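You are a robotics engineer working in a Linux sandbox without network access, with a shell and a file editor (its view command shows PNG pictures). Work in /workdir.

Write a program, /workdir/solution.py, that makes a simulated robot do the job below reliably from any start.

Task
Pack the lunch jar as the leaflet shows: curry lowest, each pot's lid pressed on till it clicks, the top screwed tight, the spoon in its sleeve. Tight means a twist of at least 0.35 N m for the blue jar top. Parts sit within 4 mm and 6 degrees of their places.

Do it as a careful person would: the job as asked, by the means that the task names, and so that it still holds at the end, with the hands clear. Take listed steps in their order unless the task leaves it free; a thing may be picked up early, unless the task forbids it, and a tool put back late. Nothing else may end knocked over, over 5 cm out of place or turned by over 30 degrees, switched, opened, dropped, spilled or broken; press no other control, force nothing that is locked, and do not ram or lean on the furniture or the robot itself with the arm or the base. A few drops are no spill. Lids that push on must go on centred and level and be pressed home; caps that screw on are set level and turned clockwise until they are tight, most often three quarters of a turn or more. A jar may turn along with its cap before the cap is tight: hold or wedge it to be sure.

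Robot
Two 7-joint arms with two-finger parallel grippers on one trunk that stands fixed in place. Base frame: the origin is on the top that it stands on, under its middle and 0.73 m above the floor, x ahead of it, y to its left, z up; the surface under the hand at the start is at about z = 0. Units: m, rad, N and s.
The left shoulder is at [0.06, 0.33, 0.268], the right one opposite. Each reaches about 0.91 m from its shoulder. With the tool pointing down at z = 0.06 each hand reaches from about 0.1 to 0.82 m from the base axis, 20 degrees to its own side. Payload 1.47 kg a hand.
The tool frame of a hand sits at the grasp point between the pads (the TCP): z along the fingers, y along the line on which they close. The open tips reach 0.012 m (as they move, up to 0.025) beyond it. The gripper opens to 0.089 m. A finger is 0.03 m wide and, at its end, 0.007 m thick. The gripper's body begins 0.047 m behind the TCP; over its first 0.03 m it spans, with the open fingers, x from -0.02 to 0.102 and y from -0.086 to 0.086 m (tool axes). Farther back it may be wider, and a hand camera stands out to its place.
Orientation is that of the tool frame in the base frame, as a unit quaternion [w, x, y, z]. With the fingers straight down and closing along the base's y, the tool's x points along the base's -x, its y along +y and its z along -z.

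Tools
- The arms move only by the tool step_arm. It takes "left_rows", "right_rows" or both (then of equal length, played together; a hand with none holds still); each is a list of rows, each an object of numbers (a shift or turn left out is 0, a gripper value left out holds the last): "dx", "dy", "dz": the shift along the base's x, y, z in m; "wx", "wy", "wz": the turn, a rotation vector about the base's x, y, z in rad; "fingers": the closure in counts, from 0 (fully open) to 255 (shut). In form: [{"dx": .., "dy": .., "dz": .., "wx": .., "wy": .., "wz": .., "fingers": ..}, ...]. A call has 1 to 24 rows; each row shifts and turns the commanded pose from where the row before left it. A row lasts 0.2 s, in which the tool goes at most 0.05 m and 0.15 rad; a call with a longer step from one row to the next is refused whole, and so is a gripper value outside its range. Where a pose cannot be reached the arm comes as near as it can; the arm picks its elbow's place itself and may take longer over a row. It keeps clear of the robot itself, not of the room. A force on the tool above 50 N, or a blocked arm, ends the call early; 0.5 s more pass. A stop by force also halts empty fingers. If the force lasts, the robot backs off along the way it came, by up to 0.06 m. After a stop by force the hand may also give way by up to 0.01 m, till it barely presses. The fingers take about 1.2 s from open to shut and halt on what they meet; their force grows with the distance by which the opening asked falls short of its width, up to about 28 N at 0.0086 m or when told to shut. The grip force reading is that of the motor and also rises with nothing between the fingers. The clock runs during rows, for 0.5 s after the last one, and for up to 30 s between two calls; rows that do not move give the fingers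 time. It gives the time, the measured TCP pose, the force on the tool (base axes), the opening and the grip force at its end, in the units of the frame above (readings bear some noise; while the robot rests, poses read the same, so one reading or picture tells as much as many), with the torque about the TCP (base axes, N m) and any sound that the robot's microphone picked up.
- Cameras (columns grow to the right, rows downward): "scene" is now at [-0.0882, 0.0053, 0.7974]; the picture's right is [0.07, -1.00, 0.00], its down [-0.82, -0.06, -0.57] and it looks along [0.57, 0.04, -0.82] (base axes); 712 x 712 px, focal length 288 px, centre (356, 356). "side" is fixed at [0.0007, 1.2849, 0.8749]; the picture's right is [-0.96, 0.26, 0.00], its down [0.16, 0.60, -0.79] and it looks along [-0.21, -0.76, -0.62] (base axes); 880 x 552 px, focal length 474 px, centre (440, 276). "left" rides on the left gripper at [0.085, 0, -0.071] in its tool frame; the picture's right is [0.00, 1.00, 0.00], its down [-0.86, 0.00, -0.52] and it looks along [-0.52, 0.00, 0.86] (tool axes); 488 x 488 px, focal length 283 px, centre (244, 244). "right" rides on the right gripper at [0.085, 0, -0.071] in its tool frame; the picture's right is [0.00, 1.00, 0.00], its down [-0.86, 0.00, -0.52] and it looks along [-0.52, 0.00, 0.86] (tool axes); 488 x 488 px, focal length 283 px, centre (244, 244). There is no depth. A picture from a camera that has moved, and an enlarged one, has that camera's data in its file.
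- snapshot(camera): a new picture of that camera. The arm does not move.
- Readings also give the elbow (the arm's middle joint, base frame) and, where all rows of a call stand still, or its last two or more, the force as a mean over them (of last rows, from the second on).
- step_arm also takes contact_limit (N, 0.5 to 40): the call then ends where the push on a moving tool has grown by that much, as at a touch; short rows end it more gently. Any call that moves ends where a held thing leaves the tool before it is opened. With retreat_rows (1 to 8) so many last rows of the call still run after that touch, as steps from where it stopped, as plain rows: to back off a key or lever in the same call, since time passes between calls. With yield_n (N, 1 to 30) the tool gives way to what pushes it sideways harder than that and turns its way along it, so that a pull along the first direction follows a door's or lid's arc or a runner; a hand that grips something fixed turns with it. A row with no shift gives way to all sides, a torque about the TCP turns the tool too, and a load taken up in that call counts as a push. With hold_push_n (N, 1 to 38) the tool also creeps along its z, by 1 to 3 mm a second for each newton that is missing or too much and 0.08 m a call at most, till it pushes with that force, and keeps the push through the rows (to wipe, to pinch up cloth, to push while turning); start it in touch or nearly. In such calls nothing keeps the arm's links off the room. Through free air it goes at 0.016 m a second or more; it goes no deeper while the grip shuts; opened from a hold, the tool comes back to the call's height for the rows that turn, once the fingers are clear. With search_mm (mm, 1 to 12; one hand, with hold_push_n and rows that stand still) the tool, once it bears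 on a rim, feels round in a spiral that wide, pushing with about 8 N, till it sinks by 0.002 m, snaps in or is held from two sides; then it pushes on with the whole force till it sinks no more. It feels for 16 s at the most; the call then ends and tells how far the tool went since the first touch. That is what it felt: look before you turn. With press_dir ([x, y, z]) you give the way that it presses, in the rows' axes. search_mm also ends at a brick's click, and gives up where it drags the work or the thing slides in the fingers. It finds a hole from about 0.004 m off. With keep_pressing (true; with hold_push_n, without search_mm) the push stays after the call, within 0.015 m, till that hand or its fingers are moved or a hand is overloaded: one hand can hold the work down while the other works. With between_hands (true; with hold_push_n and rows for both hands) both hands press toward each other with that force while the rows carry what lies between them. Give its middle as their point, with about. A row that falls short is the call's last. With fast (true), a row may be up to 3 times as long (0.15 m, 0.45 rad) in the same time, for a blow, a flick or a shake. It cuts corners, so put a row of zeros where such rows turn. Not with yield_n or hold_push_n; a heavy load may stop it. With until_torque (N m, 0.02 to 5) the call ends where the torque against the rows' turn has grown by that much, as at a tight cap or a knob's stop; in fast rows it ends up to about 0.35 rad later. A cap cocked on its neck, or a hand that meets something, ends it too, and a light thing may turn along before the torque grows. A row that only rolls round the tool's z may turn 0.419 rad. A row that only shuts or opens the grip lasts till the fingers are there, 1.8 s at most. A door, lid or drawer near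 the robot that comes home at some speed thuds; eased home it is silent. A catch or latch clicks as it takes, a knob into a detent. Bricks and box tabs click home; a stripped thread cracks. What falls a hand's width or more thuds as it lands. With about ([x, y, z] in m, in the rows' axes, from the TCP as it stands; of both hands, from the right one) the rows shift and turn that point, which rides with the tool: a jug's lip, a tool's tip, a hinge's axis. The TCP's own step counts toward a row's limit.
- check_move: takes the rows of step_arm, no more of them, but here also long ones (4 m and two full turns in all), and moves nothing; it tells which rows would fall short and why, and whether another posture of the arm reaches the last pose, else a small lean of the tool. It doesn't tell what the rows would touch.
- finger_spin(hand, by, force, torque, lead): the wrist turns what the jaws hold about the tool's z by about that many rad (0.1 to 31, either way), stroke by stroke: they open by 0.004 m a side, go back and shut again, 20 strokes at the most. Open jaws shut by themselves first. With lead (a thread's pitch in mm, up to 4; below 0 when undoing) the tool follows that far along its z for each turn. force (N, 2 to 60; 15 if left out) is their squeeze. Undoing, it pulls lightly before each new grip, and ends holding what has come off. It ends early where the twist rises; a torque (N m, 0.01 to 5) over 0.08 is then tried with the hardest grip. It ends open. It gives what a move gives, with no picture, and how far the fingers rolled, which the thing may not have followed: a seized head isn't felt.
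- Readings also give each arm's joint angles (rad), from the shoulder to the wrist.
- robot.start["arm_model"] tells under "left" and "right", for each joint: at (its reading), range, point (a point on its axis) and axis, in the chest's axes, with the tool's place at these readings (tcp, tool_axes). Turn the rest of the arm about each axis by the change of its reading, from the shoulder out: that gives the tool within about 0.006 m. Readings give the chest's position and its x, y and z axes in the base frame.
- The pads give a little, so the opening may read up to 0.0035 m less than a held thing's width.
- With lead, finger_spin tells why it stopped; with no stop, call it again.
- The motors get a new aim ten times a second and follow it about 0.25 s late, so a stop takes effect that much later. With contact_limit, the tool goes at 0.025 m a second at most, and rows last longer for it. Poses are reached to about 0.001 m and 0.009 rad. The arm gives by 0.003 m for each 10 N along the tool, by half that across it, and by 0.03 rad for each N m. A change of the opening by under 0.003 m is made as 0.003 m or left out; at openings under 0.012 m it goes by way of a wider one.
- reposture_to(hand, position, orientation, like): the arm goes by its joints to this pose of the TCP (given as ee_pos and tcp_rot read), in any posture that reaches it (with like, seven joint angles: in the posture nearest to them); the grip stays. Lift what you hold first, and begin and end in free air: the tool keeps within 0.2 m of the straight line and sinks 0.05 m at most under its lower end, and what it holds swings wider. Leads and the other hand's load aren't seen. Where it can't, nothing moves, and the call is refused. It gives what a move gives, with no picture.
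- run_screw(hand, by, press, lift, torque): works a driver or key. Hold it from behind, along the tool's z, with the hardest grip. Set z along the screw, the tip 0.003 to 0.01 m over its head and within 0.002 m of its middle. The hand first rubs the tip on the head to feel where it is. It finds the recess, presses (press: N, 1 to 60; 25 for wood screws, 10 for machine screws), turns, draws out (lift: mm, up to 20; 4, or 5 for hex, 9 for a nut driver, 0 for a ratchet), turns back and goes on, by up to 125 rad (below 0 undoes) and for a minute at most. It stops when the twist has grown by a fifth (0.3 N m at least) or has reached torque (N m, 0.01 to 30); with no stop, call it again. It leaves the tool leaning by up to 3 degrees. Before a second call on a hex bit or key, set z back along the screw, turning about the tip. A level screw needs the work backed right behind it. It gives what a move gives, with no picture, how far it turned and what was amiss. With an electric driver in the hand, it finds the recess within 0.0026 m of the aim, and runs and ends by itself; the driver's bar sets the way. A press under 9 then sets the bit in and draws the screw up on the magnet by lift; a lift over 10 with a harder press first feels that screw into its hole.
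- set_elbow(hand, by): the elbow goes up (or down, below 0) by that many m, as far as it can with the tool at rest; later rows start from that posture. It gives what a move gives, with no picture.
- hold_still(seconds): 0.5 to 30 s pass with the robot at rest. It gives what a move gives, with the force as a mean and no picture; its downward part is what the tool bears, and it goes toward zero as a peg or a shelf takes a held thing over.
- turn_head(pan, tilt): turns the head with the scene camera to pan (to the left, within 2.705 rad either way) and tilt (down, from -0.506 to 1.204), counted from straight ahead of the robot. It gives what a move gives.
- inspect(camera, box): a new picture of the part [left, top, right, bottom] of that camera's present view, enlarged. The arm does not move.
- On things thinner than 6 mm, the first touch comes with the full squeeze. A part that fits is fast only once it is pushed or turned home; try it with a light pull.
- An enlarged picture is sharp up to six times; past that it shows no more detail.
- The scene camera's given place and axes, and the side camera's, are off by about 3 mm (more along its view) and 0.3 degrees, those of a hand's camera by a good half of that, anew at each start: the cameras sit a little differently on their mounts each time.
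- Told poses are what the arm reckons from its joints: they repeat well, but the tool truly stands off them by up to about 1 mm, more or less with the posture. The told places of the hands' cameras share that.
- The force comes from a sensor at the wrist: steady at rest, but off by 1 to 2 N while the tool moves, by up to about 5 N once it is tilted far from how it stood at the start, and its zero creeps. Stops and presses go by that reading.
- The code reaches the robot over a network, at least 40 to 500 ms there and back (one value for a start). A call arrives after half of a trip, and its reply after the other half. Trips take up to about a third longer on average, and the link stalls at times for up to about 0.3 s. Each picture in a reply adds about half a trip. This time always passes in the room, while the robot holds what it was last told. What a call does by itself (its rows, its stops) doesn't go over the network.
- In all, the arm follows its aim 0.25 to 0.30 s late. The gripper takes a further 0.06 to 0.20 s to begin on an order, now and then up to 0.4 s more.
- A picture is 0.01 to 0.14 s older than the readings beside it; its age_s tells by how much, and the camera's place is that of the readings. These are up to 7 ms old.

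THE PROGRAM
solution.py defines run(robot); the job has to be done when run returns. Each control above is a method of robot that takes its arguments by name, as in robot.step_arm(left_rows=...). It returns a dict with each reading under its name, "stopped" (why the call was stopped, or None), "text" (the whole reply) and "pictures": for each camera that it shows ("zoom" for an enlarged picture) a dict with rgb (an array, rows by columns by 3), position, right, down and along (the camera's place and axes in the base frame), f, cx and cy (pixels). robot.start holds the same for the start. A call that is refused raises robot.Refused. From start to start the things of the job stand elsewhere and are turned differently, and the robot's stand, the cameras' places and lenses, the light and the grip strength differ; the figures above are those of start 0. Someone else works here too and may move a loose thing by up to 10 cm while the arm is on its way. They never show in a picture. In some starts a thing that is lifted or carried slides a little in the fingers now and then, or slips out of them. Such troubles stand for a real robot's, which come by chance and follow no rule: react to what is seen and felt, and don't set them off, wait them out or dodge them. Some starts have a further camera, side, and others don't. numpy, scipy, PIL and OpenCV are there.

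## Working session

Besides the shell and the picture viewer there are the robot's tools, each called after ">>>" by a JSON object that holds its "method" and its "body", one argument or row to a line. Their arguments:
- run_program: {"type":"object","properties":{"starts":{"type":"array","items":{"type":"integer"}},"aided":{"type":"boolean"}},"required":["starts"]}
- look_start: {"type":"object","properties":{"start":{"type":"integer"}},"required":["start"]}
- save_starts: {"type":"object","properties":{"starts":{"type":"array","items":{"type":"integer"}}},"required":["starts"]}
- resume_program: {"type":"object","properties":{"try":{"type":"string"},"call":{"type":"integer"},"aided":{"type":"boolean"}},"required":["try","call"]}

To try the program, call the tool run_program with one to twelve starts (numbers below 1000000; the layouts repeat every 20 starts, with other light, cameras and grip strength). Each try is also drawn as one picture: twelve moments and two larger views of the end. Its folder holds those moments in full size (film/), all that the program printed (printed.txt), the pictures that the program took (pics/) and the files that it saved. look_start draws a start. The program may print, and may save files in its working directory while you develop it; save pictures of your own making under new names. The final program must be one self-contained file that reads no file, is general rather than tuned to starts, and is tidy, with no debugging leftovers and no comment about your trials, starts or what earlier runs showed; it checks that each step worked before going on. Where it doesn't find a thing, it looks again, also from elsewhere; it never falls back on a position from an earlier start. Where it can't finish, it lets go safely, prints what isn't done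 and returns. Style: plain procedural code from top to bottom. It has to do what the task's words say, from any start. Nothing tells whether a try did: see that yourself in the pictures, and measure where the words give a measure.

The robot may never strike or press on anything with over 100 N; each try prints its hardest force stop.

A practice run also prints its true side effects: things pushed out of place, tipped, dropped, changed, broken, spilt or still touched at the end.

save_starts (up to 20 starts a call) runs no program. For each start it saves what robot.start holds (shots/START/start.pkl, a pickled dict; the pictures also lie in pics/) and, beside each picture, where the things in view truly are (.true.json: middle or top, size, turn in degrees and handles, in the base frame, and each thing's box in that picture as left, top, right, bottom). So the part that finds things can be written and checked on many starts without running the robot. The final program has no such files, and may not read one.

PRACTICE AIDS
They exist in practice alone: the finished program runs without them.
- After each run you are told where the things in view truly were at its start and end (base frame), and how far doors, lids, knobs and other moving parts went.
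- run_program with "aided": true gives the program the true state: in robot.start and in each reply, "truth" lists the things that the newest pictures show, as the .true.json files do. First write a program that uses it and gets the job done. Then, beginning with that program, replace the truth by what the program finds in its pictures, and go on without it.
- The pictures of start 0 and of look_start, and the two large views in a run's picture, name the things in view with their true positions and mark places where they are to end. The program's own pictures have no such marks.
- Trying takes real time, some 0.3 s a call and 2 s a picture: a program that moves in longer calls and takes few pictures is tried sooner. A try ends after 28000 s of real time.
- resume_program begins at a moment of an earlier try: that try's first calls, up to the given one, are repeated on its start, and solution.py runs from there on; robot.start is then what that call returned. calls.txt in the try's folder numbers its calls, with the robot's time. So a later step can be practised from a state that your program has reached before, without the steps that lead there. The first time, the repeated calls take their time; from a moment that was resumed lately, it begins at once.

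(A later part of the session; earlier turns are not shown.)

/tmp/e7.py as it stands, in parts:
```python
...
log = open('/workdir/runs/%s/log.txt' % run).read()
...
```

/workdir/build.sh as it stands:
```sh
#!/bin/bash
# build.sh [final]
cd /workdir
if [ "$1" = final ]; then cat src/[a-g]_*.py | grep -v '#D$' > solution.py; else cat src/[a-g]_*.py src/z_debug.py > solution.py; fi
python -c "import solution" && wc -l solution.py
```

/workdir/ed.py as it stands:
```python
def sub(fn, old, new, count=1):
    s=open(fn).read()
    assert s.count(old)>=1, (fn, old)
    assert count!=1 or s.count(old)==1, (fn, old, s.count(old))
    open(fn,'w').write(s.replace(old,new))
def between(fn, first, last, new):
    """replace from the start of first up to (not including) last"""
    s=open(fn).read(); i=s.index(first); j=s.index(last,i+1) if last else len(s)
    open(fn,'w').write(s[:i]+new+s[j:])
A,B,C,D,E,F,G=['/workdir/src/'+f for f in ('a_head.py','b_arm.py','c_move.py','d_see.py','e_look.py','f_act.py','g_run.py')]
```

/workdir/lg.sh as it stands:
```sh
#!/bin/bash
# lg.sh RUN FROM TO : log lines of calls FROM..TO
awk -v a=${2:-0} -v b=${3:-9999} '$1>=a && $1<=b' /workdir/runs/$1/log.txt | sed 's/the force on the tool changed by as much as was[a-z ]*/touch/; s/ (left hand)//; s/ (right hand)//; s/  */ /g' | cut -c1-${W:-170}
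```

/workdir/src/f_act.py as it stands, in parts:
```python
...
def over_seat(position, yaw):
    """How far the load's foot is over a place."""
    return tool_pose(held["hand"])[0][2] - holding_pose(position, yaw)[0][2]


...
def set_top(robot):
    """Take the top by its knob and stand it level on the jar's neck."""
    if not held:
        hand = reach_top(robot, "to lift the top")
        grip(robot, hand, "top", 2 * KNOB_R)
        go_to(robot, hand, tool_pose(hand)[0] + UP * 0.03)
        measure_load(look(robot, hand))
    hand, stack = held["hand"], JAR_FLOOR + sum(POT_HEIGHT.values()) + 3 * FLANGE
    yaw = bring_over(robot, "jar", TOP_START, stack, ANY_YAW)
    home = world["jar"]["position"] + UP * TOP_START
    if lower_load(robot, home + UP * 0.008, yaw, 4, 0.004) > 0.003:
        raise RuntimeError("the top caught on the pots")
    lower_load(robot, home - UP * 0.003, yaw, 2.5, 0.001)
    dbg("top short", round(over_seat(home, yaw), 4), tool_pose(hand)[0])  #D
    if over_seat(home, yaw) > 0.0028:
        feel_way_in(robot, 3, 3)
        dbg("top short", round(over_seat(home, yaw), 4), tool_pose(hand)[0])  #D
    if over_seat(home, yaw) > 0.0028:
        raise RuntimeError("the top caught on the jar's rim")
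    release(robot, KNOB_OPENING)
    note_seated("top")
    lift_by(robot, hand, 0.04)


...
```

>>> {"method": "run_program", "body": {
  "starts": [200,201,202,203,204,205,206,207,208,209,210,211]
}}

```text
start 200: the program ran to its end; ended at 558 s after 274 calls; force stops 0; side effects: none; picture: runs/047_start200/film.png
truly, at the start (base frame, m): lunch jar middle [0.265, -0.007, 0.064], turned -90.0 degrees; yellow curry pot middle [0.235, 0.125, 0.032], turned -90.0 degrees; green rice pot middle [0.355, 0.134, 0.03], turned 89.0 degrees; red relish pot middle [0.235, -0.145, 0.025], turned -90.0 degrees; lunch spoon middle [0.365, -0.264, 0.076], turned -90.0 degrees; yellow pot lid middle [0.235, 0.25, 0.019], turned -90.0 degrees; green pot lid middle [0.371, 0.268, 0.019], turned 39.0 degrees; red pot lid middle [0.235, -0.268, 0.019], turned -90.0 degrees; blue jar top middle [0.379, -0.156, 0.039], turned 175.0 degrees; hand mill leaflet middle [0.577, -0.22, 0.133], turned -90.0 degrees; beech board middle [0.3, 0.0, 0.021], turned -90.0 degrees; lunch jar leaflet middle [0.567, 0.284, 0.133], turned -92.0 degrees
truly, at the end (base frame, m): lunch jar middle [0.265, -0.005, 0.064], turned -87.0 degrees; yellow curry pot middle [0.265, 0.002, 0.04], turned -87.0 degrees; green rice pot middle [0.266, 0.002, 0.082], turned 3.0 degrees; red relish pot middle [0.266, 0.001, 0.117], turned -87.0 degrees; lunch spoon middle [0.268, -0.057, 0.088], turned -87.0 degrees; yellow pot lid middle [0.265, 0.002, 0.057], turned -87.0 degrees; green pot lid middle [0.266, 0.002, 0.097], turned -87.0 degrees; red pot lid middle [0.266, 0.001, 0.127], turned -87.0 degrees; blue jar top middle [0.265, 0.002, 0.131], turned -147.0 degrees

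start 201: the program ran to its end; ended at 482 s after 279 calls; force stops 0; side effects: none; picture: runs/047_start201/film.png
truly, at the start (base frame, m): lunch jar middle [0.339, -0.062, 0.064], turned -165.0 degrees; yellow curry pot middle [0.235, 0.075, 0.032], turned -90.0 degrees; green rice pot middle [0.415, 0.067, 0.03], turned 93.0 degrees; red relish pot middle [0.235, -0.195, 0.025], turned -90.0 degrees; lunch spoon middle [0.365, -0.314, 0.076], turned -90.0 degrees; yellow pot lid middle [0.245, 0.252, 0.019], turned 59.0 degrees; green pot lid middle [0.414, 0.243, 0.019], turned -91.0 degrees; red pot lid middle [0.267, -0.351, 0.019], turned 6.0 degrees; blue jar top middle [0.391, -0.198, 0.039], turned -84.0 degrees; lunch jar leaflet middle [0.577, 0.17, 0.133], turned -90.0 degrees; hand mill leaflet middle [0.577, -0.27, 0.133], turned -90.0 degrees; beech board middle [0.3, -0.05, 0.021], turned -90.0 degrees
truly, at the end (base frame, m): lunch jar middle [0.339, -0.062, 0.064], turned -163.0 degrees; yellow curry pot middle [0.347, -0.06, 0.04], turned -133.0 degrees; green rice pot middle [0.347, -0.06, 0.082], turned 50.0 degrees; red relish pot middle [0.346, -0.06, 0.117], turned 47.0 degrees; lunch spoon middle [0.29, -0.078, 0.088], turned -163.0 degrees; yellow pot lid middle [0.347, -0.06, 0.057], turned 17.0 degrees; green pot lid middle [0.347, -0.06, 0.097], turned -163.0 degrees; red pot lid middle [0.346, -0.06, 0.127], turned -163.0 degrees; blue jar top middle [0.346, -0.06, 0.131], turned -46.0 degrees
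Trouble: the top is not where it was

start 202: the program ran to its end; ended at 564 s after 278 calls; force stops 0; side effects: none; picture: runs/047_start202/film.png
truly, at the start (base frame, m): lunch jar middle [0.315, 0.043, 0.064], turned -90.0 degrees; yellow curry pot middle [0.285, 0.175, 0.032], turned -90.0 degrees; green rice pot middle [0.442, 0.078, 0.03], turned -24.0 degrees; red relish pot middle [0.285, -0.095, 0.025], turned -90.0 degrees; lunch spoon middle [0.415, -0.214, 0.076], turned -90.0 degrees; yellow pot lid middle [0.23, 0.286, 0.019], turned -170.0 degrees; green pot lid middle [0.457, 0.282, 0.019], turned 90.0 degrees; red pot lid middle [0.207, -0.223, 0.016], turned -79.0 degrees; blue jar top middle [0.439, -0.121, 0.039], turned -171.0 degrees; hand mill leaflet middle [0.627, -0.17, 0.133], turned -90.0 degrees; beech board middle [0.35, 0.05, 0.021], turned -90.0 degrees; lunch jar leaflet middle [0.629, 0.314, 0.133], turned -90.0 degrees
truly, at the end (base frame, m): lunch jar middle [0.314, 0.046, 0.064], turned -93.0 degrees; yellow curry pot middle [0.315, 0.052, 0.04], turned -94.0 degrees; green rice pot middle [0.315, 0.052, 0.082], turned -148.0 degrees; red relish pot middle [0.316, 0.052, 0.117], turned -94.0 degrees; lunch spoon middle [0.311, -0.006, 0.088], turned -93.0 degrees; yellow pot lid middle [0.315, 0.052, 0.057], turned -94.0 degrees; green pot lid middle [0.315, 0.052, 0.097], turned -94.0 degrees; red pot lid middle [0.316, 0.052, 0.127], turned -94.0 degrees; blue jar top middle [0.315, 0.053, 0.131], turned -145.0 degrees

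start 203: the program ran to its end; ended at 517 s after 276 calls; force stops 0; side effects: none; picture: runs/047_start203/film.png
truly, at the start (base frame, m): lunch jar middle [0.313, 0.042, 0.064], turned -90.0 degrees; yellow curry pot middle [0.283, 0.174, 0.032], turned -90.0 degrees; green rice pot middle [0.448, 0.077, 0.03], turned -123.0 degrees; red relish pot middle [0.283, -0.096, 0.025], turned -90.0 degrees; lunch spoon middle [0.414, -0.215, 0.076], turned -90.0 degrees; yellow pot lid middle [0.266, 0.316, 0.019], turned -124.0 degrees; green pot lid middle [0.442, 0.361, 0.019], turned -137.0 degrees; red pot lid middle [0.237, -0.262, 0.019], turned -139.0 degrees; blue jar top middle [0.413, -0.096, 0.039], turned -90.0 degrees; lunch jar leaflet middle [0.627, 0.27, 0.133], turned -90.0 degrees; hand mill leaflet middle [0.627, -0.17, 0.133], turned -90.0 degrees; beech board middle [0.348, 0.049, 0.021], turned -90.0 degrees
truly, at the end (base frame, m): lunch jar middle [0.313, 0.045, 0.064], turned -94.0 degrees; yellow curry pot middle [0.313, 0.053, 0.04], turned -95.0 degrees; green rice pot middle [0.314, 0.052, 0.082], turned 112.0 degrees; red relish pot middle [0.314, 0.052, 0.117], turned -126.0 degrees; lunch spoon middle [0.31, -0.008, 0.088], turned -94.0 degrees; yellow pot lid middle [0.313, 0.053, 0.057], turned -94.0 degrees; green pot lid middle [0.314, 0.052, 0.097], turned -94.0 degrees; red pot lid middle [0.314, 0.052, 0.127], turned 86.0 degrees; blue jar top middle [0.313, 0.052, 0.131], turned -64.0 degrees

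start 204: the program ran to its end; ended at 636 s after 307 calls; force stops 0; side effects: none; picture: runs/047_start204/film.png
truly, at the start (base frame, m): lunch jar middle [0.265, 0.043, 0.064], turned -90.0 degrees; yellow curry pot middle [0.235, 0.175, 0.032], turned -90.0 degrees; green rice pot middle [0.398, 0.194, 0.03], turned -52.0 degrees; red relish pot middle [0.235, -0.095, 0.025], turned -90.0 degrees; lunch spoon middle [0.365, -0.214, 0.076], turned -90.0 degrees; yellow pot lid middle [0.228, 0.311, 0.019], turned 86.0 degrees; green pot lid middle [0.345, 0.334, 0.019], turned 12.0 degrees; red pot lid middle [0.24, -0.253, 0.019], turned -141.0 degrees; blue jar top middle [0.365, -0.095, 0.039], turned -90.0 degrees; lunch jar leaflet middle [0.577, 0.27, 0.133], turned -90.0 degrees; hand mill leaflet middle [0.577, -0.17, 0.133], turned -90.0 degrees; beech board middle [0.3, 0.05, 0.021], turned -90.0 degrees
truly, at the end (base frame, m): lunch jar middle [0.265, 0.043, 0.064], turned -91.0 degrees; yellow curry pot middle [0.266, 0.05, 0.04], turned -92.0 degrees; green rice pot middle [0.266, 0.049, 0.082], turned -87.0 degrees; red relish pot middle [0.266, 0.049, 0.117], turned -91.0 degrees; lunch spoon middle [0.265, -0.008, 0.088], turned -92.0 degrees; yellow pot lid middle [0.266, 0.05, 0.057], turned 88.0 degrees; green pot lid middle [0.266, 0.049, 0.097], turned -92.0 degrees; red pot lid middle [0.266, 0.049, 0.127], turned 88.0 degrees; blue jar top middle [0.265, 0.05, 0.131], turned -87.0 degrees
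Trouble: the yellow lid slipped from the fingers
Trouble: the top caught on the jar's rim

start 205: the program ran to its end; ended at 705 s after 299 calls; force stops 0; side effects: none; picture: runs/047_start205/film.png
truly, at the start (base frame, m): lunch jar middle [0.315, -0.057, 0.064], turned -90.0 degrees; yellow curry pot middle [0.285, 0.075, 0.032], turned -90.0 degrees; green rice pot middle [0.448, -0.055, 0.03], turned -158.0 degrees; red relish pot middle [0.285, -0.195, 0.025], turned -90.0 degrees; lunch spoon middle [0.415, -0.314, 0.076], turned -90.0 degrees; yellow pot lid middle [0.319, 0.247, 0.019], turned -19.0 degrees; green pot lid middle [0.444, 0.274, 0.019], turned 91.0 degrees; red pot lid middle [0.306, -0.352, 0.019], turned -147.0 degrees; blue jar top middle [0.415, -0.195, 0.039], turned -90.0 degrees; lunch jar leaflet middle [0.627, 0.214, 0.133], turned -92.0 degrees; beech board middle [0.35, -0.05, 0.021], turned -90.0 degrees; hand mill leaflet middle [0.627, -0.27, 0.133], turned -90.0 degrees
truly, at the end (base frame, m): lunch jar middle [0.316, -0.056, 0.064], turned -91.0 degrees; yellow curry pot middle [0.317, -0.049, 0.04], turned -92.0 degrees; green rice pot middle [0.317, -0.05, 0.082], turned 110.0 degrees; red relish pot middle [0.317, -0.05, 0.117], turned -91.0 degrees; lunch spoon middle [0.315, -0.108, 0.088], turned -91.0 degrees; yellow pot lid middle [0.317, -0.049, 0.057], turned 88.0 degrees; green pot lid middle [0.317, -0.05, 0.097], turned -91.0 degrees; red pot lid middle [0.317, -0.05, 0.127], turned -91.0 degrees; blue jar top middle [0.316, -0.049, 0.131], turned -70.0 degrees
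Trouble: the yellow lid slipped from the fingers

start 206: the program ran to its end; ended at 505 s after 271 calls; force stops 0; side effects: none; picture: runs/047_start206/film.png
truly, at the start (base frame, m): lunch jar middle [0.312, -0.067, 0.064], turned -91.0 degrees; yellow curry pot middle [0.283, 0.065, 0.032], turned -91.0 degrees; green rice pot middle [0.445, 0.105, 0.03], turned -15.0 degrees; red relish pot middle [0.28, -0.205, 0.025], turned -91.0 degrees; lunch spoon middle [0.409, -0.325, 0.076], turned -91.0 degrees; yellow pot lid middle [0.247, 0.183, 0.019], turned -158.0 degrees; green pot lid middle [0.413, 0.23, 0.019], turned 87.0 degrees; red pot lid middle [0.326, -0.369, 0.019], turned -173.0 degrees; blue jar top middle [0.453, -0.122, 0.039], turned -87.0 degrees; lunch jar leaflet middle [0.627, 0.215, 0.133], turned -90.0 degrees; beech board middle [0.347, -0.06, 0.021], turned -91.0 degrees; hand mill leaflet middle [0.627, -0.27, 0.133], turned -90.0 degrees
truly, at the end (base frame, m): lunch jar middle [0.312, -0.066, 0.064], turned -92.0 degrees; yellow curry pot middle [0.313, -0.06, 0.04], turned -92.0 degrees; green rice pot middle [0.312, -0.059, 0.082], turned -168.0 degrees; red relish pot middle [0.312, -0.059, 0.117], turned -64.0 degrees; lunch spoon middle [0.309, -0.117, 0.088], turned -92.0 degrees; yellow pot lid middle [0.313, -0.06, 0.057], turned -93.0 degrees; green pot lid middle [0.312, -0.059, 0.097], turned -92.0 degrees; red pot lid middle [0.313, -0.059, 0.128], turned -93.0 degrees; blue jar top middle [0.312, -0.059, 0.131], turned -54.0 degrees

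start 207: the program ran to its end; ended at 524 s after 284 calls; force stops 0; side effects: none; picture: runs/047_start207/film.png
truly, at the start (base frame, m): lunch jar middle [0.315, -0.057, 0.064], turned -90.0 degrees; yellow curry pot middle [0.285, 0.075, 0.032], turned -90.0 degrees; green rice pot middle [0.441, 0.071, 0.03], turned -90.0 degrees; red relish pot middle [0.285, -0.195, 0.025], turned -90.0 degrees; lunch spoon middle [0.415, -0.314, 0.076], turned -90.0 degrees; yellow pot lid middle [0.278, 0.263, 0.019], turned -35.0 degrees; green pot lid middle [0.436, 0.261, 0.019], turned -164.0 degrees; red pot lid middle [0.294, -0.365, 0.019], turned 39.0 degrees; blue jar top middle [0.439, -0.216, 0.039], turned 70.0 degrees; lunch jar leaflet middle [0.606, 0.205, 0.133], turned -89.0 degrees; hand mill leaflet middle [0.627, -0.27, 0.133], turned -90.0 degrees; beech board middle [0.35, -0.05, 0.021], turned -90.0 degrees
truly, at the end (base frame, m): lunch jar middle [0.315, -0.056, 0.064], turned -91.0 degrees; yellow curry pot middle [0.315, -0.049, 0.04], turned -90.0 degrees; green rice pot middle [0.315, -0.049, 0.082], turned -1.0 degrees; red relish pot middle [0.316, -0.048, 0.117], turned -91.0 degrees; lunch spoon middle [0.314, -0.109, 0.088], turned -91.0 degrees; yellow pot lid middle [0.315, -0.049, 0.057], turned 89.0 degrees; green pot lid middle [0.315, -0.049, 0.097], turned -91.0 degrees; red pot lid middle [0.316, -0.048, 0.127], turned 89.0 degrees; blue jar top middle [0.315, -0.049, 0.131], turned 105.0 degrees
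Trouble: the green lid is not where it was

start 208: the program ran to its end; ended at 678 s after 295 calls; force stops 0; side effects: none; picture: runs/047_start208/film.png
truly, at the start (base frame, m): lunch jar middle [0.315, -0.007, 0.064], turned -90.0 degrees; yellow curry pot middle [0.285, 0.125, 0.032], turned -90.0 degrees; green rice pot middle [0.451, 0.082, 0.03], turned -156.0 degrees; red relish pot middle [0.289, -0.168, 0.025], turned 164.0 degrees; lunch spoon middle [0.415, -0.264, 0.076], turned -90.0 degrees; yellow pot lid middle [0.278, 0.265, 0.019], turned -100.0 degrees; green pot lid middle [0.457, 0.286, 0.019], turned 162.0 degrees; red pot lid middle [0.26, -0.293, 0.019], turned -81.0 degrees; blue jar top middle [0.45, -0.064, 0.039], turned 93.0 degrees; beech board middle [0.35, 0.0, 0.021], turned -90.0 degrees; hand mill leaflet middle [0.627, -0.22, 0.133], turned -90.0 degrees; lunch jar leaflet middle [0.627, 0.22, 0.133], turned -90.0 degrees
truly, at the end (base frame, m): lunch jar middle [0.316, -0.003, 0.064], turned -93.0 degrees; yellow curry pot middle [0.317, 0.004, 0.04], turned -93.0 degrees; green rice pot middle [0.316, 0.003, 0.082], turned 171.0 degrees; red relish pot middle [0.318, 0.004, 0.117], turned 161.0 degrees; lunch spoon middle [0.313, -0.055, 0.088], turned -92.0 degrees; yellow pot lid middle [0.317, 0.004, 0.057], turned -94.0 degrees; green pot lid middle [0.316, 0.003, 0.097], turned 86.0 degrees; red pot lid middle [0.318, 0.004, 0.127], turned -93.0 degrees; blue jar top middle [0.317, 0.004, 0.131], turned 122.0 degrees
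Trouble: the yellow lid slipped from the fingers

start 209: the program ran to its end; ended at 629 s after 322 calls; force stops 0; side effects: none; picture: runs/047_start209/film.png
truly, at the start (base frame, m): lunch jar middle [0.265, 0.093, 0.064], turned -90.0 degrees; yellow curry pot middle [0.235, 0.225, 0.032], turned -90.0 degrees; green rice pot middle [0.4, 0.202, 0.03], turned -145.0 degrees; red relish pot middle [0.235, -0.045, 0.025], turned -90.0 degrees; lunch spoon middle [0.365, -0.164, 0.076], turned -90.0 degrees; yellow pot lid middle [0.201, 0.408, 0.019], turned -54.0 degrees; green pot lid middle [0.341, 0.417, 0.019], turned -61.0 degrees; red pot lid middle [0.272, -0.182, 0.019], turned -69.0 degrees; blue jar top middle [0.365, -0.045, 0.039], turned -90.0 degrees; hand mill leaflet middle [0.577, -0.12, 0.133], turned -90.0 degrees; lunch jar leaflet middle [0.577, 0.32, 0.133], turned -90.0 degrees; beech board middle [0.3, 0.1, 0.021], turned -90.0 degrees
truly, at the end (base frame, m): lunch jar middle [0.268, 0.092, 0.064], turned -89.0 degrees; yellow curry pot middle [0.267, 0.098, 0.04], turned -90.0 degrees; green rice pot middle [0.268, 0.097, 0.082], turned -115.0 degrees; red relish pot middle [0.268, 0.098, 0.117], turned -89.0 degrees; lunch spoon middle [0.268, 0.04, 0.088], turned -89.0 degrees; yellow pot lid middle [0.267, 0.098, 0.057], turned -90.0 degrees; green pot lid middle [0.268, 0.097, 0.097], turned -90.0 degrees; red pot lid middle [0.268, 0.098, 0.127], turned -90.0 degrees; blue jar top middle [0.267, 0.099, 0.131], turned -45.0 degrees
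Trouble: the red lid slipped from the fingers
Trouble: the top slipped from the fingers

start 210: the program ran to its end; ended at 601 s after 274 calls; force stops 0; side effects: none; picture: runs/047_start210/film.png
truly, at the start (base frame, m): lunch jar middle [0.343, -0.048, 0.064], turned -87.0 degrees; yellow curry pot middle [0.283, 0.092, 0.032], turned -89.0 degrees; green rice pot middle [0.413, 0.094, 0.03], turned -89.0 degrees; red relish pot middle [0.287, -0.178, 0.025], turned -89.0 degrees; lunch spoon middle [0.419, -0.296, 0.076], turned -89.0 degrees; yellow pot lid middle [0.282, 0.217, 0.019], turned -89.0 degrees; green pot lid middle [0.432, 0.249, 0.019], turned 108.0 degrees; red pot lid middle [0.216, -0.301, 0.017], turned -121.0 degrees; blue jar top middle [0.417, -0.176, 0.039], turned -89.0 degrees; hand mill leaflet middle [0.627, -0.27, 0.133], turned -90.0 degrees; beech board middle [0.35, -0.032, 0.021], turned -89.0 degrees; lunch jar leaflet middle [0.611, 0.186, 0.133], turned -92.0 degrees
truly, at the end (base frame, m): lunch jar middle [0.343, -0.047, 0.064], turned -89.0 degrees; yellow curry pot middle [0.343, -0.041, 0.04], turned 147.0 degrees; green rice pot middle [0.343, -0.041, 0.082], turned -152.0 degrees; red relish pot middle [0.343, -0.04, 0.118], turned -33.0 degrees; lunch spoon middle [0.344, -0.101, 0.088], turned -88.0 degrees; yellow pot lid middle [0.343, -0.041, 0.057], turned 91.0 degrees; green pot lid middle [0.343, -0.04, 0.098], turned 90.0 degrees; red pot lid middle [0.343, -0.04, 0.128], turned 91.0 degrees; blue jar top middle [0.343, -0.04, 0.131], turned -53.0 degrees

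start 211: the program ran to its end; ended at 644 s after 318 calls; force stops 0; side effects: none; picture: runs/047_start211/film.png
truly, at the start (base frame, m): lunch jar middle [0.338, 0.064, 0.064], turned 8.0 degrees; yellow curry pot middle [0.289, 0.185, 0.032], turned -90.0 degrees; green rice pot middle [0.419, 0.184, 0.03], turned -90.0 degrees; red relish pot middle [0.287, -0.085, 0.025], turned -90.0 degrees; lunch spoon middle [0.416, -0.206, 0.076], turned -90.0 degrees; yellow pot lid middle [0.266, 0.341, 0.019], turned 140.0 degrees; green pot lid middle [0.404, 0.305, 0.019], turned 166.0 degrees; red pot lid middle [0.212, -0.213, 0.017], turned 23.0 degrees; blue jar top middle [0.417, -0.086, 0.039], turned -90.0 degrees; beech board middle [0.353, 0.059, 0.021], turned -90.0 degrees; hand mill leaflet middle [0.627, -0.17, 0.133], turned -90.0 degrees; lunch jar leaflet middle [0.625, 0.299, 0.133], turned -88.0 degrees
truly, at the end (base frame, m): lunch jar middle [0.339, 0.064, 0.064], turned 6.0 degrees; yellow curry pot middle [0.332, 0.064, 0.04], turned -177.0 degrees; green rice pot middle [0.332, 0.063, 0.082], turned -57.0 degrees; red relish pot middle [0.333, 0.063, 0.117], turned -84.0 degrees; lunch spoon middle [0.391, 0.069, 0.088], turned 6.0 degrees; yellow pot lid middle [0.332, 0.064, 0.057], turned 6.0 degrees; green pot lid middle [0.332, 0.063, 0.097], turned -173.0 degrees; red pot lid middle [0.333, 0.063, 0.128], turned 7.0 degrees; blue jar top middle [0.332, 0.063, 0.131], turned -87.0 degrees
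Trouble: the green lid slipped from the fingers
Trouble: the top slipped from the fingers
```

```bash
cd /workdir && for r in runs/047_*; do echo -n "$r snaps $(grep -c snap $r/log.txt) twist $(grep twist $r/log.txt | tail -1 | sed 's/.*\] \([0-9.]*\) \[.*/\1/') topshort $(grep 'top short' $r/log.txt | awk '{print $5}' | tr '\n' ' ') pot $(grep 'pot short' $r/log.txt | awk '{print $5}' | tr '\n' ' ') lid $(grep 'lid short' $r/log.txt | awk '{print $5}' | tr '\n' ' ') sheathed $(grep 'sheathed ' $r/log.txt | sed 's/.*score //')"; echo; done; n=$(grep "caught on" runs/047_start204/log.txt | awk '{print $1}'); ./lg.sh 047_start204 $((n-22)) $((n+35)) | grep -v found
```

```text
runs/047_start200 snaps 3 twist 0.55 topshort 0.0012  pot 0.0 0.0031 0.0033  lid 0.0026 0.0017 0.0081  sheathed 0.95 
runs/047_start201 snaps 3 twist 0.57 topshort 0.0013  pot 0.0001 0.0032 0.0027  lid 0.0018 0.0017 0.0011  sheathed 1.14 
runs/047_start202 snaps 3 twist 0.79 topshort 0.0015  pot 0.0004 0.003 0.0021  lid 0.0017 0.002 0.0018  sheathed 0.89 
runs/047_start203 snaps 3 twist 0.6 topshort 0.0015  pot 0.0003 0.0032 0.0027  lid 0.0025 0.0087 0.0089  sheathed 0.83 
runs/047_start204 snaps 3 twist 0.59 topshort 0.0029 0.003 0.0026  pot 0.0005 0.0029 0.0022  lid 0.0025 0.0088 0.0018  sheathed 0.93 
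runs/047_start205 snaps 3 twist 0.58 topshort 0.0026  pot 0.0003 0.0029 0.0022  lid 0.0023 0.002 0.0017  sheathed 0.88 
runs/047_start206 snaps 3 twist 0.56 topshort 0.0015  pot 0.0007 0.0027 0.0041  lid 0.0079 0.0017 0.0014  sheathed 0.87 
runs/047_start207 snaps 3 twist 0.59 topshort 0.0016  pot 0.0001 0.002 0.0028  lid 0.0081 0.0081 0.0075  sheathed 0.84 
runs/047_start208 snaps 3 twist 0.65 topshort 0.0013  pot 0.0008 0.0026 0.0033  lid 0.0017 0.0018 0.0019  sheathed 0.92 
runs/047_start209 snaps 3 twist 0.56 topshort 0.0016  pot -0.0006 0.0027 0.0027  lid 0.0014 0.0017 0.0017  sheathed 0.99 
runs/047_start210 snaps 3 twist 0.55 topshort 0.0014  pot 0.0001 0.0042 0.0038  lid 0.0089 0.0082 0.0082  sheathed 0.75 
runs/047_start211 snaps 3 twist 0.56 topshort 0.0016  pot 0.0004 0.0029 0.0035  lid 0.0077 0.0086 0.0074  sheathed 0.96 
202 420s step_arm ['stopped in row 9: touch'] [0.2655, 0.0499, 0.1507] [-0.1, -0.2, -2.2] 0.014
202 420s pot short 0.0022 [0.2655 0.0499 0.1507]
204 422s plan to lift the top right 0.4 [ 0.66 0.01 0. 2.54 -0. 0.59 -0.39] tilt 0
209 431s measure top [ 0.3653 -0.0943 0.0153] yaw 0.0 tilt 0.0 score 1.01 moved [-0.7 0.3 3.3] 
211 434s measure top [ 0.3656 -0.0948 0.0146] yaw 0.0 tilt 0.0 score 1.02 moved [ 0.3 -0.6 -0.7] 
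215 440s load top 0.97 [-0.5 0.3 61. ] tilt [0.3 0. ] w 0.0475 
215 440s plan to place the top right 0.1 [ 1.08 -0.06 0. 2.28 0. 0.92 -0.5 ] tilt 0
218 445s load top 0.93 [-1. 0.8 60.9] tilt [ 0.3 -0.1] w 0.0475 
218 445s measure red lid [0.2654 0.0501 0.1209] yaw -89.9 tilt 5.7 score 0.95 moved [-0.2 0. 1.2] 
221 451s load top 0.92 [-1.2 0.1 60.4] tilt [0.3 0.1] w 0.0475 
221 451s measure jar [0.2654 0.0495 0.012 ] yaw 0.0 tilt 0.0 score 0.58 moved [ 0. -0.6 0. ] 
223 457s step_arm ['stopped in row 7: touch'] [0.265, 0.0503, 0.1753] [0.9, 2.1, -3.2] 0.0475
223 457s top short 0.0029 [0.265 0.0503 0.1753]
224 474s felt : [-0.0001, 0.0003, 0.0002]
224 474s top short 0.003 [0.265 0.0507 0.1754]
224 474s TROUBLE the top caught on the jar's rim
228 477s plan to place the top right 1.6 [ 1.08 -0.06 0. 2.28 -0. 0.92 0.03] tilt 0
231 482s load top 0.91 [-0.7 0.4 60.7] tilt [ 0.8 -0.1] w 0.0472 
231 482s measure red lid [0.2666 0.0495 0.1204] yaw 89.5 tilt 6.5 score 0.90 moved [ 1.2 0. -0.5] 
234 488s load top 0.88 [-1.2 0.5 60.8] tilt [1.1 0.2] w 0.0472 
234 488s measure jar [0.2652 0.0495 0.012 ] yaw 0.0 tilt 0.0 score 0.56 moved [-1.4 0. 0. ] 
236 494s step_arm ['stopped in row 7: touch'] [0.2652, 0.0498, 0.1754] [0.6, -1.7, -1.4] 0.0472
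236 494s top short 0.0026 [0.2652 0.0498 0.1754]
238 496s plan to turn the top right 0.0 [ 1.08 -0.06 0. 2.28 -0. 0.92 0.03] tilt 0
242 502s measure top [0.265 0.0493 0.1148] yaw 0.0 tilt 0.0 score 0.94 moved [-0.2 -0.2 2.8] 
244 505s measure top [0.2651 0.0496 0.1145] yaw 0.0 tilt 0.0 score 0.93 moved [ 0. 0.4 -0.3] 
247 515s stroke [0.266 0.0488 0.1726] [-0.06, 0.05, 0.08] [0.1, -1.5, 6.0] 206 [ 0.9 -0.06 0.18 2.27 0. 0.93 1.8 ]
252 529s stroke [0.2656 0.0491 0.1699] [-0.01, 0.0, 0.08] [1.0, -1.9, 4.3] 206 [ 0.8 -0.06 0.28 2.28 0.02 0.92 1.78]
257 542s stroke [0.2657 0.0493 0.1674] [-0.26, 0.08, 0.06] [-0.3, -1.6, 6.4] 206 [ 0.71 -0.05 0.36 2.28 0.02 0.91 1.79]
```

View /workdir/runs/047_start204/film.png

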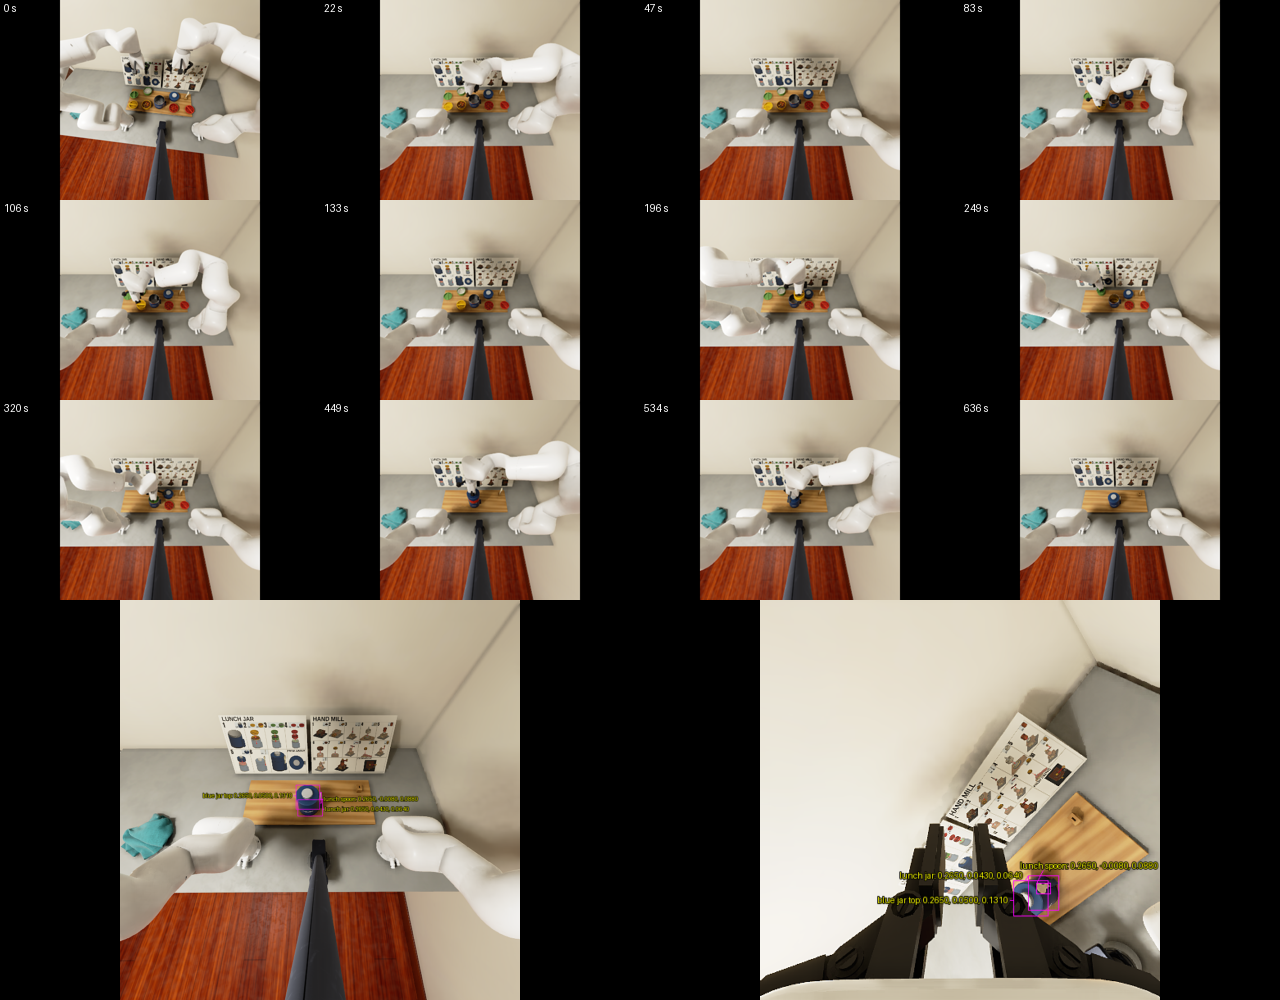

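```bash
cd /workdir && cat > st_top.py <<'EOF'
import glob,re,sys,numpy as np
rows=[]
for f in sorted(glob.glob('runs/03[4-9]*/log.txt')+glob.glob('runs/04[05-9]*/log.txt')+glob.glob('runs/05*/log.txt')):
    L=open(f).read()
    z=[float(m.split()[2]) for m in re.findall(r'measure top \[(.*?)\]',L)]
    sh=[float(x) for x in re.findall(r'top short (\S+)',L)]
    low=[1000*(a-.012) for a in z if a<.03]; 
    after=re.findall(r'twist [^\n]*\n[^\n]*measure top \[(.*?)\]',L)
    lids=[1000*(float(m.split()[2])-.012) for m in re.findall(r'measure \w+ lid \[(.*?)\]',L) if float(m.split()[2])<.017]
    if low and sh and after:
        rows.append((f.split('/')[1],low[-1],1000*(float(after[-1].split()[2])-.1045),np.median(lids),[round(1000*s,1) for s in sh]))
rows.sort(key=lambda r:r[1])
for r in rows[:8]+rows[-12:]: print('%s board %.1f tight %.1f lids %.1f'%r[:4],r[4])
a=np.array([r[1:4] for r in rows]); print(len(rows),a.mean(0),a.std(0),a.min(0),a.max(0))
print([ (r[0],r[4]) for r in rows if len(r[4])>1])
EOF
python st_top.py
```

```text
038_start143 board 0.2 tight 1.0 lids 0.0 [1.6]
045_start169 board 0.5 tight 1.6 lids -0.0 [1.4]
047_start205 board 0.5 tight 0.7 lids -0.1 [2.6]
046_start189 board 0.7 tight 0.8 lids -0.2 [1.1]
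034_start105 board 0.8 tight 0.8 lids 0.1 [1.3]
034_start117 board 0.8 tight 0.8 lids 0.3 [2.0]
038_start145 board 0.8 tight 0.7 lids 0.1 [1.8]
040_start162 board 0.8 tight 0.3 lids -1.6 [1.5]
039_start152 board 1.6 tight 1.4 lids -0.4 [1.8]
040_start164 board 1.6 tight 1.0 lids 0.3 [2.0]
045_start174 board 1.6 tight 1.4 lids 0.1 [1.8]
047_start211 board 1.6 tight 1.4 lids -0.9 [1.6]
034_start107 board 1.7 tight 1.1 lids -0.1 [1.8]
038_start150 board 1.7 tight 1.1 lids -0.1 [1.7]
040_start160 board 1.7 tight 1.3 lids -0.4 [1.8]
045_start172 board 1.8 tight 1.1 lids 0.1 [2.0]
046_start196 board 1.9 tight 1.3 lids -0.1 [1.7]
038_start141 board 2.1 tight 2.2 lids 0.3 [2.1]
039_start153 board 2.2 tight 1.4 lids -0.4 [2.0]
047_start204 board 2.6 tight 2.2 lids 0.4 [2.9, 3.0, 2.6]
56 [ 1.23392857  1.05357143 -0.09553571] [0.43436192 0.38357542 0.36403944] [ 0.2   0.3  -1.65] [2.6 2.2 0.5]
[('034_start106', [4.3, 1.4]), ('045_start171', [3.1, 3.8, 1.3]), ('038_start148', [4.0, 1.6]), ('047_start204', [2.9, 3.0, 2.6])]
```

```bash
cd /workdir && cat >> st_top.py <<'EOF'
print(sorted(round(r[4][0]-r[1],1) for r in rows))
print([(r[0],round(r[1],1),r[4]) for r in rows if r[4][0]-r[1]>1.0])
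EOF
python st_top.py | tail -2; n=$(grep "top short" runs/047_start205/log.txt | awk '{print $1}'); ./lg.sh 047_start205 $((n-16)) $((n+16)) | grep -v found;  n=$(grep "top short" runs/045_start171/log.txt | head -1| awk '{print $1}'); ./lg.sh 045_start171 $((n-16)) $((n+16)) | grep -v found
```

```text
[-0.3, -0.3, -0.2, -0.2, -0.1, -0.1, -0.1, 0.0, 0.0, 0.0, -0.0, 0.0, 0.1, 0.1, 0.1, 0.1, 0.1, 0.1, 0.2, 0.2, 0.2, 0.2, 0.3, 0.3, 0.3, 0.3, 0.4, 0.4, 0.4, 0.5, 0.5, 0.5, 0.5, 0.6, 0.6, 0.6, 0.6, 0.6, 0.6, 0.7, 0.7, 0.7, 0.7, 0.8, 0.8, 0.9, 0.9, 1.0, 1.0, 1.1, 1.2, 1.4, 2.0, 2.1, 2.7, 3.2]
[('038_start143', 0.2, [1.6]), ('047_start205', 0.5, [2.6]), ('034_start117', 0.8, [2.0]), ('034_start106', 1.1, [4.3, 1.4]), ('034_start108', 1.1, [2.2]), ('045_start171', 1.1, [3.1, 3.8, 1.3]), ('038_start148', 1.3, [4.0, 1.6])]
213 507s measure top [ 0.4158 -0.1954 0.0127] yaw 0.0 tilt 0.0 score 1.07 moved [ 0.6 -0.1 0.7] 
215 511s measure top [ 0.4154 -0.1953 0.0125] yaw 0.0 tilt 0.0 score 0.98 moved [-0.4 0.1 -0.3] 
219 519s load top 1.00 [-0.4 -0.4 59.5] tilt [0.6 0.3] w 0.0475 
219 519s plan to place the top right 0.1 [ 0.84 -0.23 0. 2.46 -0.01 0.91 0.85] tilt 1
222 525s load top 0.99 [-1.1 -0. 63.2] tilt [1. 0.3] w 0.0472 
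222 525s measure red lid [ 0.3169 -0.0512 0.1209] yaw -89.5 tilt 4.7 score 0.93 moved [ 1.3 -0.9 1. ] 
225 531s load top 0.97 [-1.9 -0. 64. ] tilt [1.1 0.2] w 0.0472 
225 531s measure jar [ 0.3158 -0.0499 0.012 ] yaw 0.0 tilt 0.0 score 0.57 moved [-1.1 1.3 0. ] 
227 538s step_arm ['stopped in row 7: touch'] [0.3169, -0.0499, 0.1786] [-1.0, -0.5, -2.9] 0.0472
227 538s top short 0.0026 [ 0.3169 -0.0499 0.1786]
229 542s plan to turn the top right 0.1 [ 0.83 -0.23 0. 2.45 -0. 0.92 0.83] tilt 0
233 549s measure top [ 0.3156 -0.0502 0.1132] yaw 0.0 tilt 0.0 score 1.07 moved [-0.2 -0.3 1.2] 
235 553s measure top [ 0.3156 -0.0503 0.1132] yaw 0.0 tilt 0.0 score 1.07 moved [ 0. -0.1 0. ] 
238 565s stroke [ 0.3154 -0.0498 0.1717] [-0.13, -0.02, 0.06] [-1.5, 1.3, 4.4] 206 [ 0.39 -0.25 0.43 2.45 0.13 0.92 1.68]
243 580s stroke [ 0.3156 -0.0497 0.1693] [-0.14, 0.0, 0.07] [-0.7, 1.3, 3.9] 206 [ 0.35 -0.25 0.47 2.45 0.14 0.92 1.68]
273 545s measure top [ 0.417 -0.0861 0.0134] yaw 0.0 tilt 0.0 score 1.06 moved [0.5 0.9 1.4] | err [-0. -0.1 0.9] true yaw -90 tilt 0
275 548s measure top [ 0.4164 -0.0861 0.0131] yaw 0.0 tilt 0.0 score 1.06 moved [-0.6 -0. -0.3] | err [-0.6 -0.1 0.6] true yaw -90 tilt 0
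279 554s load top 1.01 [-0.5 -0.2 60.5] tilt [0.2 0.3] w 0.048 | err [-0.2 0.5 0.8] true yaw -90 tilt 0
279 554s plan to place the top right 0.2 [ 0.97 0.09 0. 2.11 -0.01 0.95 0.45] tilt 0
282 559s load top 0.97 [-0.1 -0.4 60.5] tilt [0.2 0.1] w 0.048 | err [-0.4 -0.5 1.1] true yaw -60 tilt 0
282 559s measure red lid [0.3311 0.064 0.1196] yaw 8.7 tilt 2.0 score 1.12 moved [ 0.7 1. -1.3] | err [-0.6 -0.1 -0.4] true yaw 9 tilt 0
285 564s load top 0.95 [-1. 0.1 64.3] tilt [ 0.5 -0.1] w 0.048 | err [-0.5 0.1 1.2] true yaw -62 tilt 0
285 564s measure jar [0.331 0.0631 0.012 ] yaw 0.0 tilt 0.0 score 0.40 moved [-0.2 -0.9 0. ] | err [-0.1 0.1 0. ] true yaw 8 tilt 0
287 569s step_arm ['stopped in row 7: touch'] [0.3308, 0.0629, 0.1794] [-0.4, 1.0, -2.3] 0.0475
287 569s top short 0.0031 [0.3308 0.0629 0.1794]
288 586s felt : [-0.0012, -0.0021, 0.0007]
288 586s top short 0.0038 [0.3296 0.0612 0.1801]
288 586s TROUBLE the top caught on the jar's rim
292 588s plan to place the top right 1.7 [ 0.97 0.08 0. 2.11 0. 0.95 -0.08] tilt 1
295 592s load top 1.04 [ 1.2 -0.9 66. ] tilt [-1.7 0.1] w 0.0475 | err [-0.3 -0.1 1.2] true yaw -36 tilt 2
295 592s measure red lid [0.3309 0.0636 0.1202] yaw 9.2 tilt 6.6 score 1.07 moved [-0.1 0.5 0.6] | err [-0.4 0.9 0.2] true yaw 8 tilt 0
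298 597s load top 0.98 [ 1.1 -0.6 67.2] tilt [-1.5 0.2] w 0.0473 | err [-0.6 -0.4 1.3] true yaw -39 tilt 0
298 597s measure jar [0.3303 0.0631 0.012 ] yaw 0.0 tilt 0.0 score 0.53 moved [-0.6 -0.5 0. ] | err [-0.8 0.1 0. ] true yaw 8 tilt 0
300 602s step_arm ['stopped in row 9: touch'] [0.3312, 0.0634, 0.1805] [0.7, 0.6, -2.3] 0.0473
300 602s top short 0.0013 [0.3312 0.0634 0.1805]
302 605s plan to turn the top right 0.2 [ 0.97 0.09 0. 2.11 -0. 0.95 -0.08] tilt 0
```

```bash
cd /workdir && python - <<'EOF'
from ed import *
sub(F,'''    if over_seat(home, yaw) > 0.0028:
        raise RuntimeError("the top caught on the jar's rim")''','''    if over_seat(home, yaw) > 0.0035:
        raise RuntimeError("the top caught on the jar's rim")''')
EOF
./build.sh; cat > st_slip.py <<'EOF'
import glob,re,sys
for f in sorted(glob.glob('runs/0[3-9]*/log.txt')):
    L=open(f).read().split('\n')
    for i,l in enumerate(L):
        if 'slipped from' in l and not any('LET FALL' in x for x in L[max(0,i-4):i]):
            n=int(l.split()[0]); prev=[x for x in L[max(0,i-3):i]]
            calls=open(f.replace('log.txt','calls.txt')).read().split('\n')
            c=[x for x in calls if re.match(r'\s*%d\b'%n,x)]
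            p=[x for x in L[:i] if ' plan ' in x][-1]
            print(f.split('/')[1],n,l.split('TROUBLE the ')[1].split(' slipped')[0],'|',' '.join(p.split()[3:8]),'|',re.sub(r' +',' ',prev[-1])[-95:] if 'step_arm' in prev[-1] or 'repos' in prev[-1] else '')
EOF
python st_slip.py | cut -c1-200
```

```text
1525 solution.py
039_start152 66 yellow lid | to place the yellow lid | e held thing left the tool; the commanded pose '] [0.2345, 0.124, 0.1722] [-0.5, 0.0, -0.1] 0.0
039_start157 91 green lid | to place the green lid | e held thing left the tool; the commanded pose i'] [0.3977, 0.3139, 0.123] [0.8, -0.2, 0.2] 0.0
039_start157 193 top | to place the top right | held thing left the tool; the commanded pose '] [0.365, -0.1022, 0.2405] [0.0, 0.2, 0.3] 0.0319
039_start158 145 red lid | to place the red lid | ng left the tool; the commanded pose is now the'] [0.2359, -0.1865, 0.1781] [1.8, 1.3, 0.0] 0.0
039_start159 146 red lid | to place the red lid | thing left the tool; the commanded pose is now th'] [0.3, -0.2045, 0.1773] [-0.1, 0.2, 0.1] 0.0
040_start162 154 red lid | to place the red lid | held thing left the tool; the commanded pose i'] [0.2042, -0.2225, 0.1749] [0.5, -0.2, 0.2] 0.0
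040_start162 233 red lid | to place the red lid | held thing left the tool; the commanded pose i'] [0.2854, -0.0953, 0.1936] [0.8, -0.4, 0.4] 0.0
040_start162 276 top | to place the top right |  held thing left the tool; the commanded pose '] [0.439, -0.1201, 0.1067] [0.1, -0.7, -0.2] 0.0
040_start162 296 top | to place the top left | d thing left the tool; the commanded pose i'] [0.4403, -0.1182, 0.1949] [1.2, -0.2, 0.1] 0.0128
040_start162 378 spoon | to place the spoon right | g left the tool; the commanded pose is now th'] [0.3386, -0.0379, 0.2902] [-1.6, 0.9, -0.8] 0.0
040_start163 244 top | to place the top right | d thing left the tool; the commanded pose '] [0.4129, -0.0954, 0.1958] [0.1, -0.6, -0.1] 0.0212
045_start171 238 red lid | to place the red lid | held thing left the tool; the commanded pose i'] [0.2858, -0.0867, 0.1714] [0.6, 0.0, -1.4] 0.0
045_start174 177 red lid | to place the red lid |  held thing left the tool; the commanded pose '] [0.2364, -0.1447, 0.2081] [0.4, -0.5, 0.3] 0.0
045_start177 93 green lid | to place the green lid |  left the tool; the commanded pose is now the'] [0.4319, 0.2306, 0.1427] [-1.8, -5.0, -0.9] 0.0
046_start196 102 yellow lid | to place the yellow lid | held thing left the tool; the commanded pose '] [0.2852, 0.1737, 0.1838] [-0.1, -0.3, -0.1] 0.0
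046_start196 163 green lid | to place the green lid | g left the tool; the commanded pose is now the'] [0.4445, 0.2809, 0.0978] [-0.4, 0.6, -0.6] 0.0
047_start204 64 yellow lid | to lift the yellow pot | he held thing left the tool; the commanded pose '] [0.2354, 0.1756, 0.1035] [0.1, 0.0, 0.0] 0.0
047_start205 67 yellow lid | to place the yellow lid |  held thing left the tool; the commanded pose i'] [0.2852, 0.0735, 0.1885] [0.1, 0.1, -0.1] 0.0
047_start208 65 yellow lid | to place the yellow lid | he held thing left the tool; the commanded pose i'] [0.2859, 0.124, 0.178] [-0.5, 0.3, 0.0] 0.0
047_start209 145 red lid | to place the red lid | held thing left the tool; the commanded pose '] [0.2348, -0.0459, 0.1712] [-0.2, -0.3, 0.2] 0.0
047_start209 218 top | to place the top left | eld thing left the tool; the commanded pose i'] [0.3653, -0.0447, 0.22] [0.2, -0.4, 0.1] 0.0276
047_start211 117 green lid | to lift the green pot | he held thing left the tool; the commanded pose i'] [0.42, 0.1808, 0.0995] [0.1, 0.4, -0.2] 0.0
047_start211 217 top | to place the top right |  thing left the tool; the commanded pose '] [0.4168, -0.0872, 0.2404] [-0.4, -0.1, -0.3] 0.0357
```

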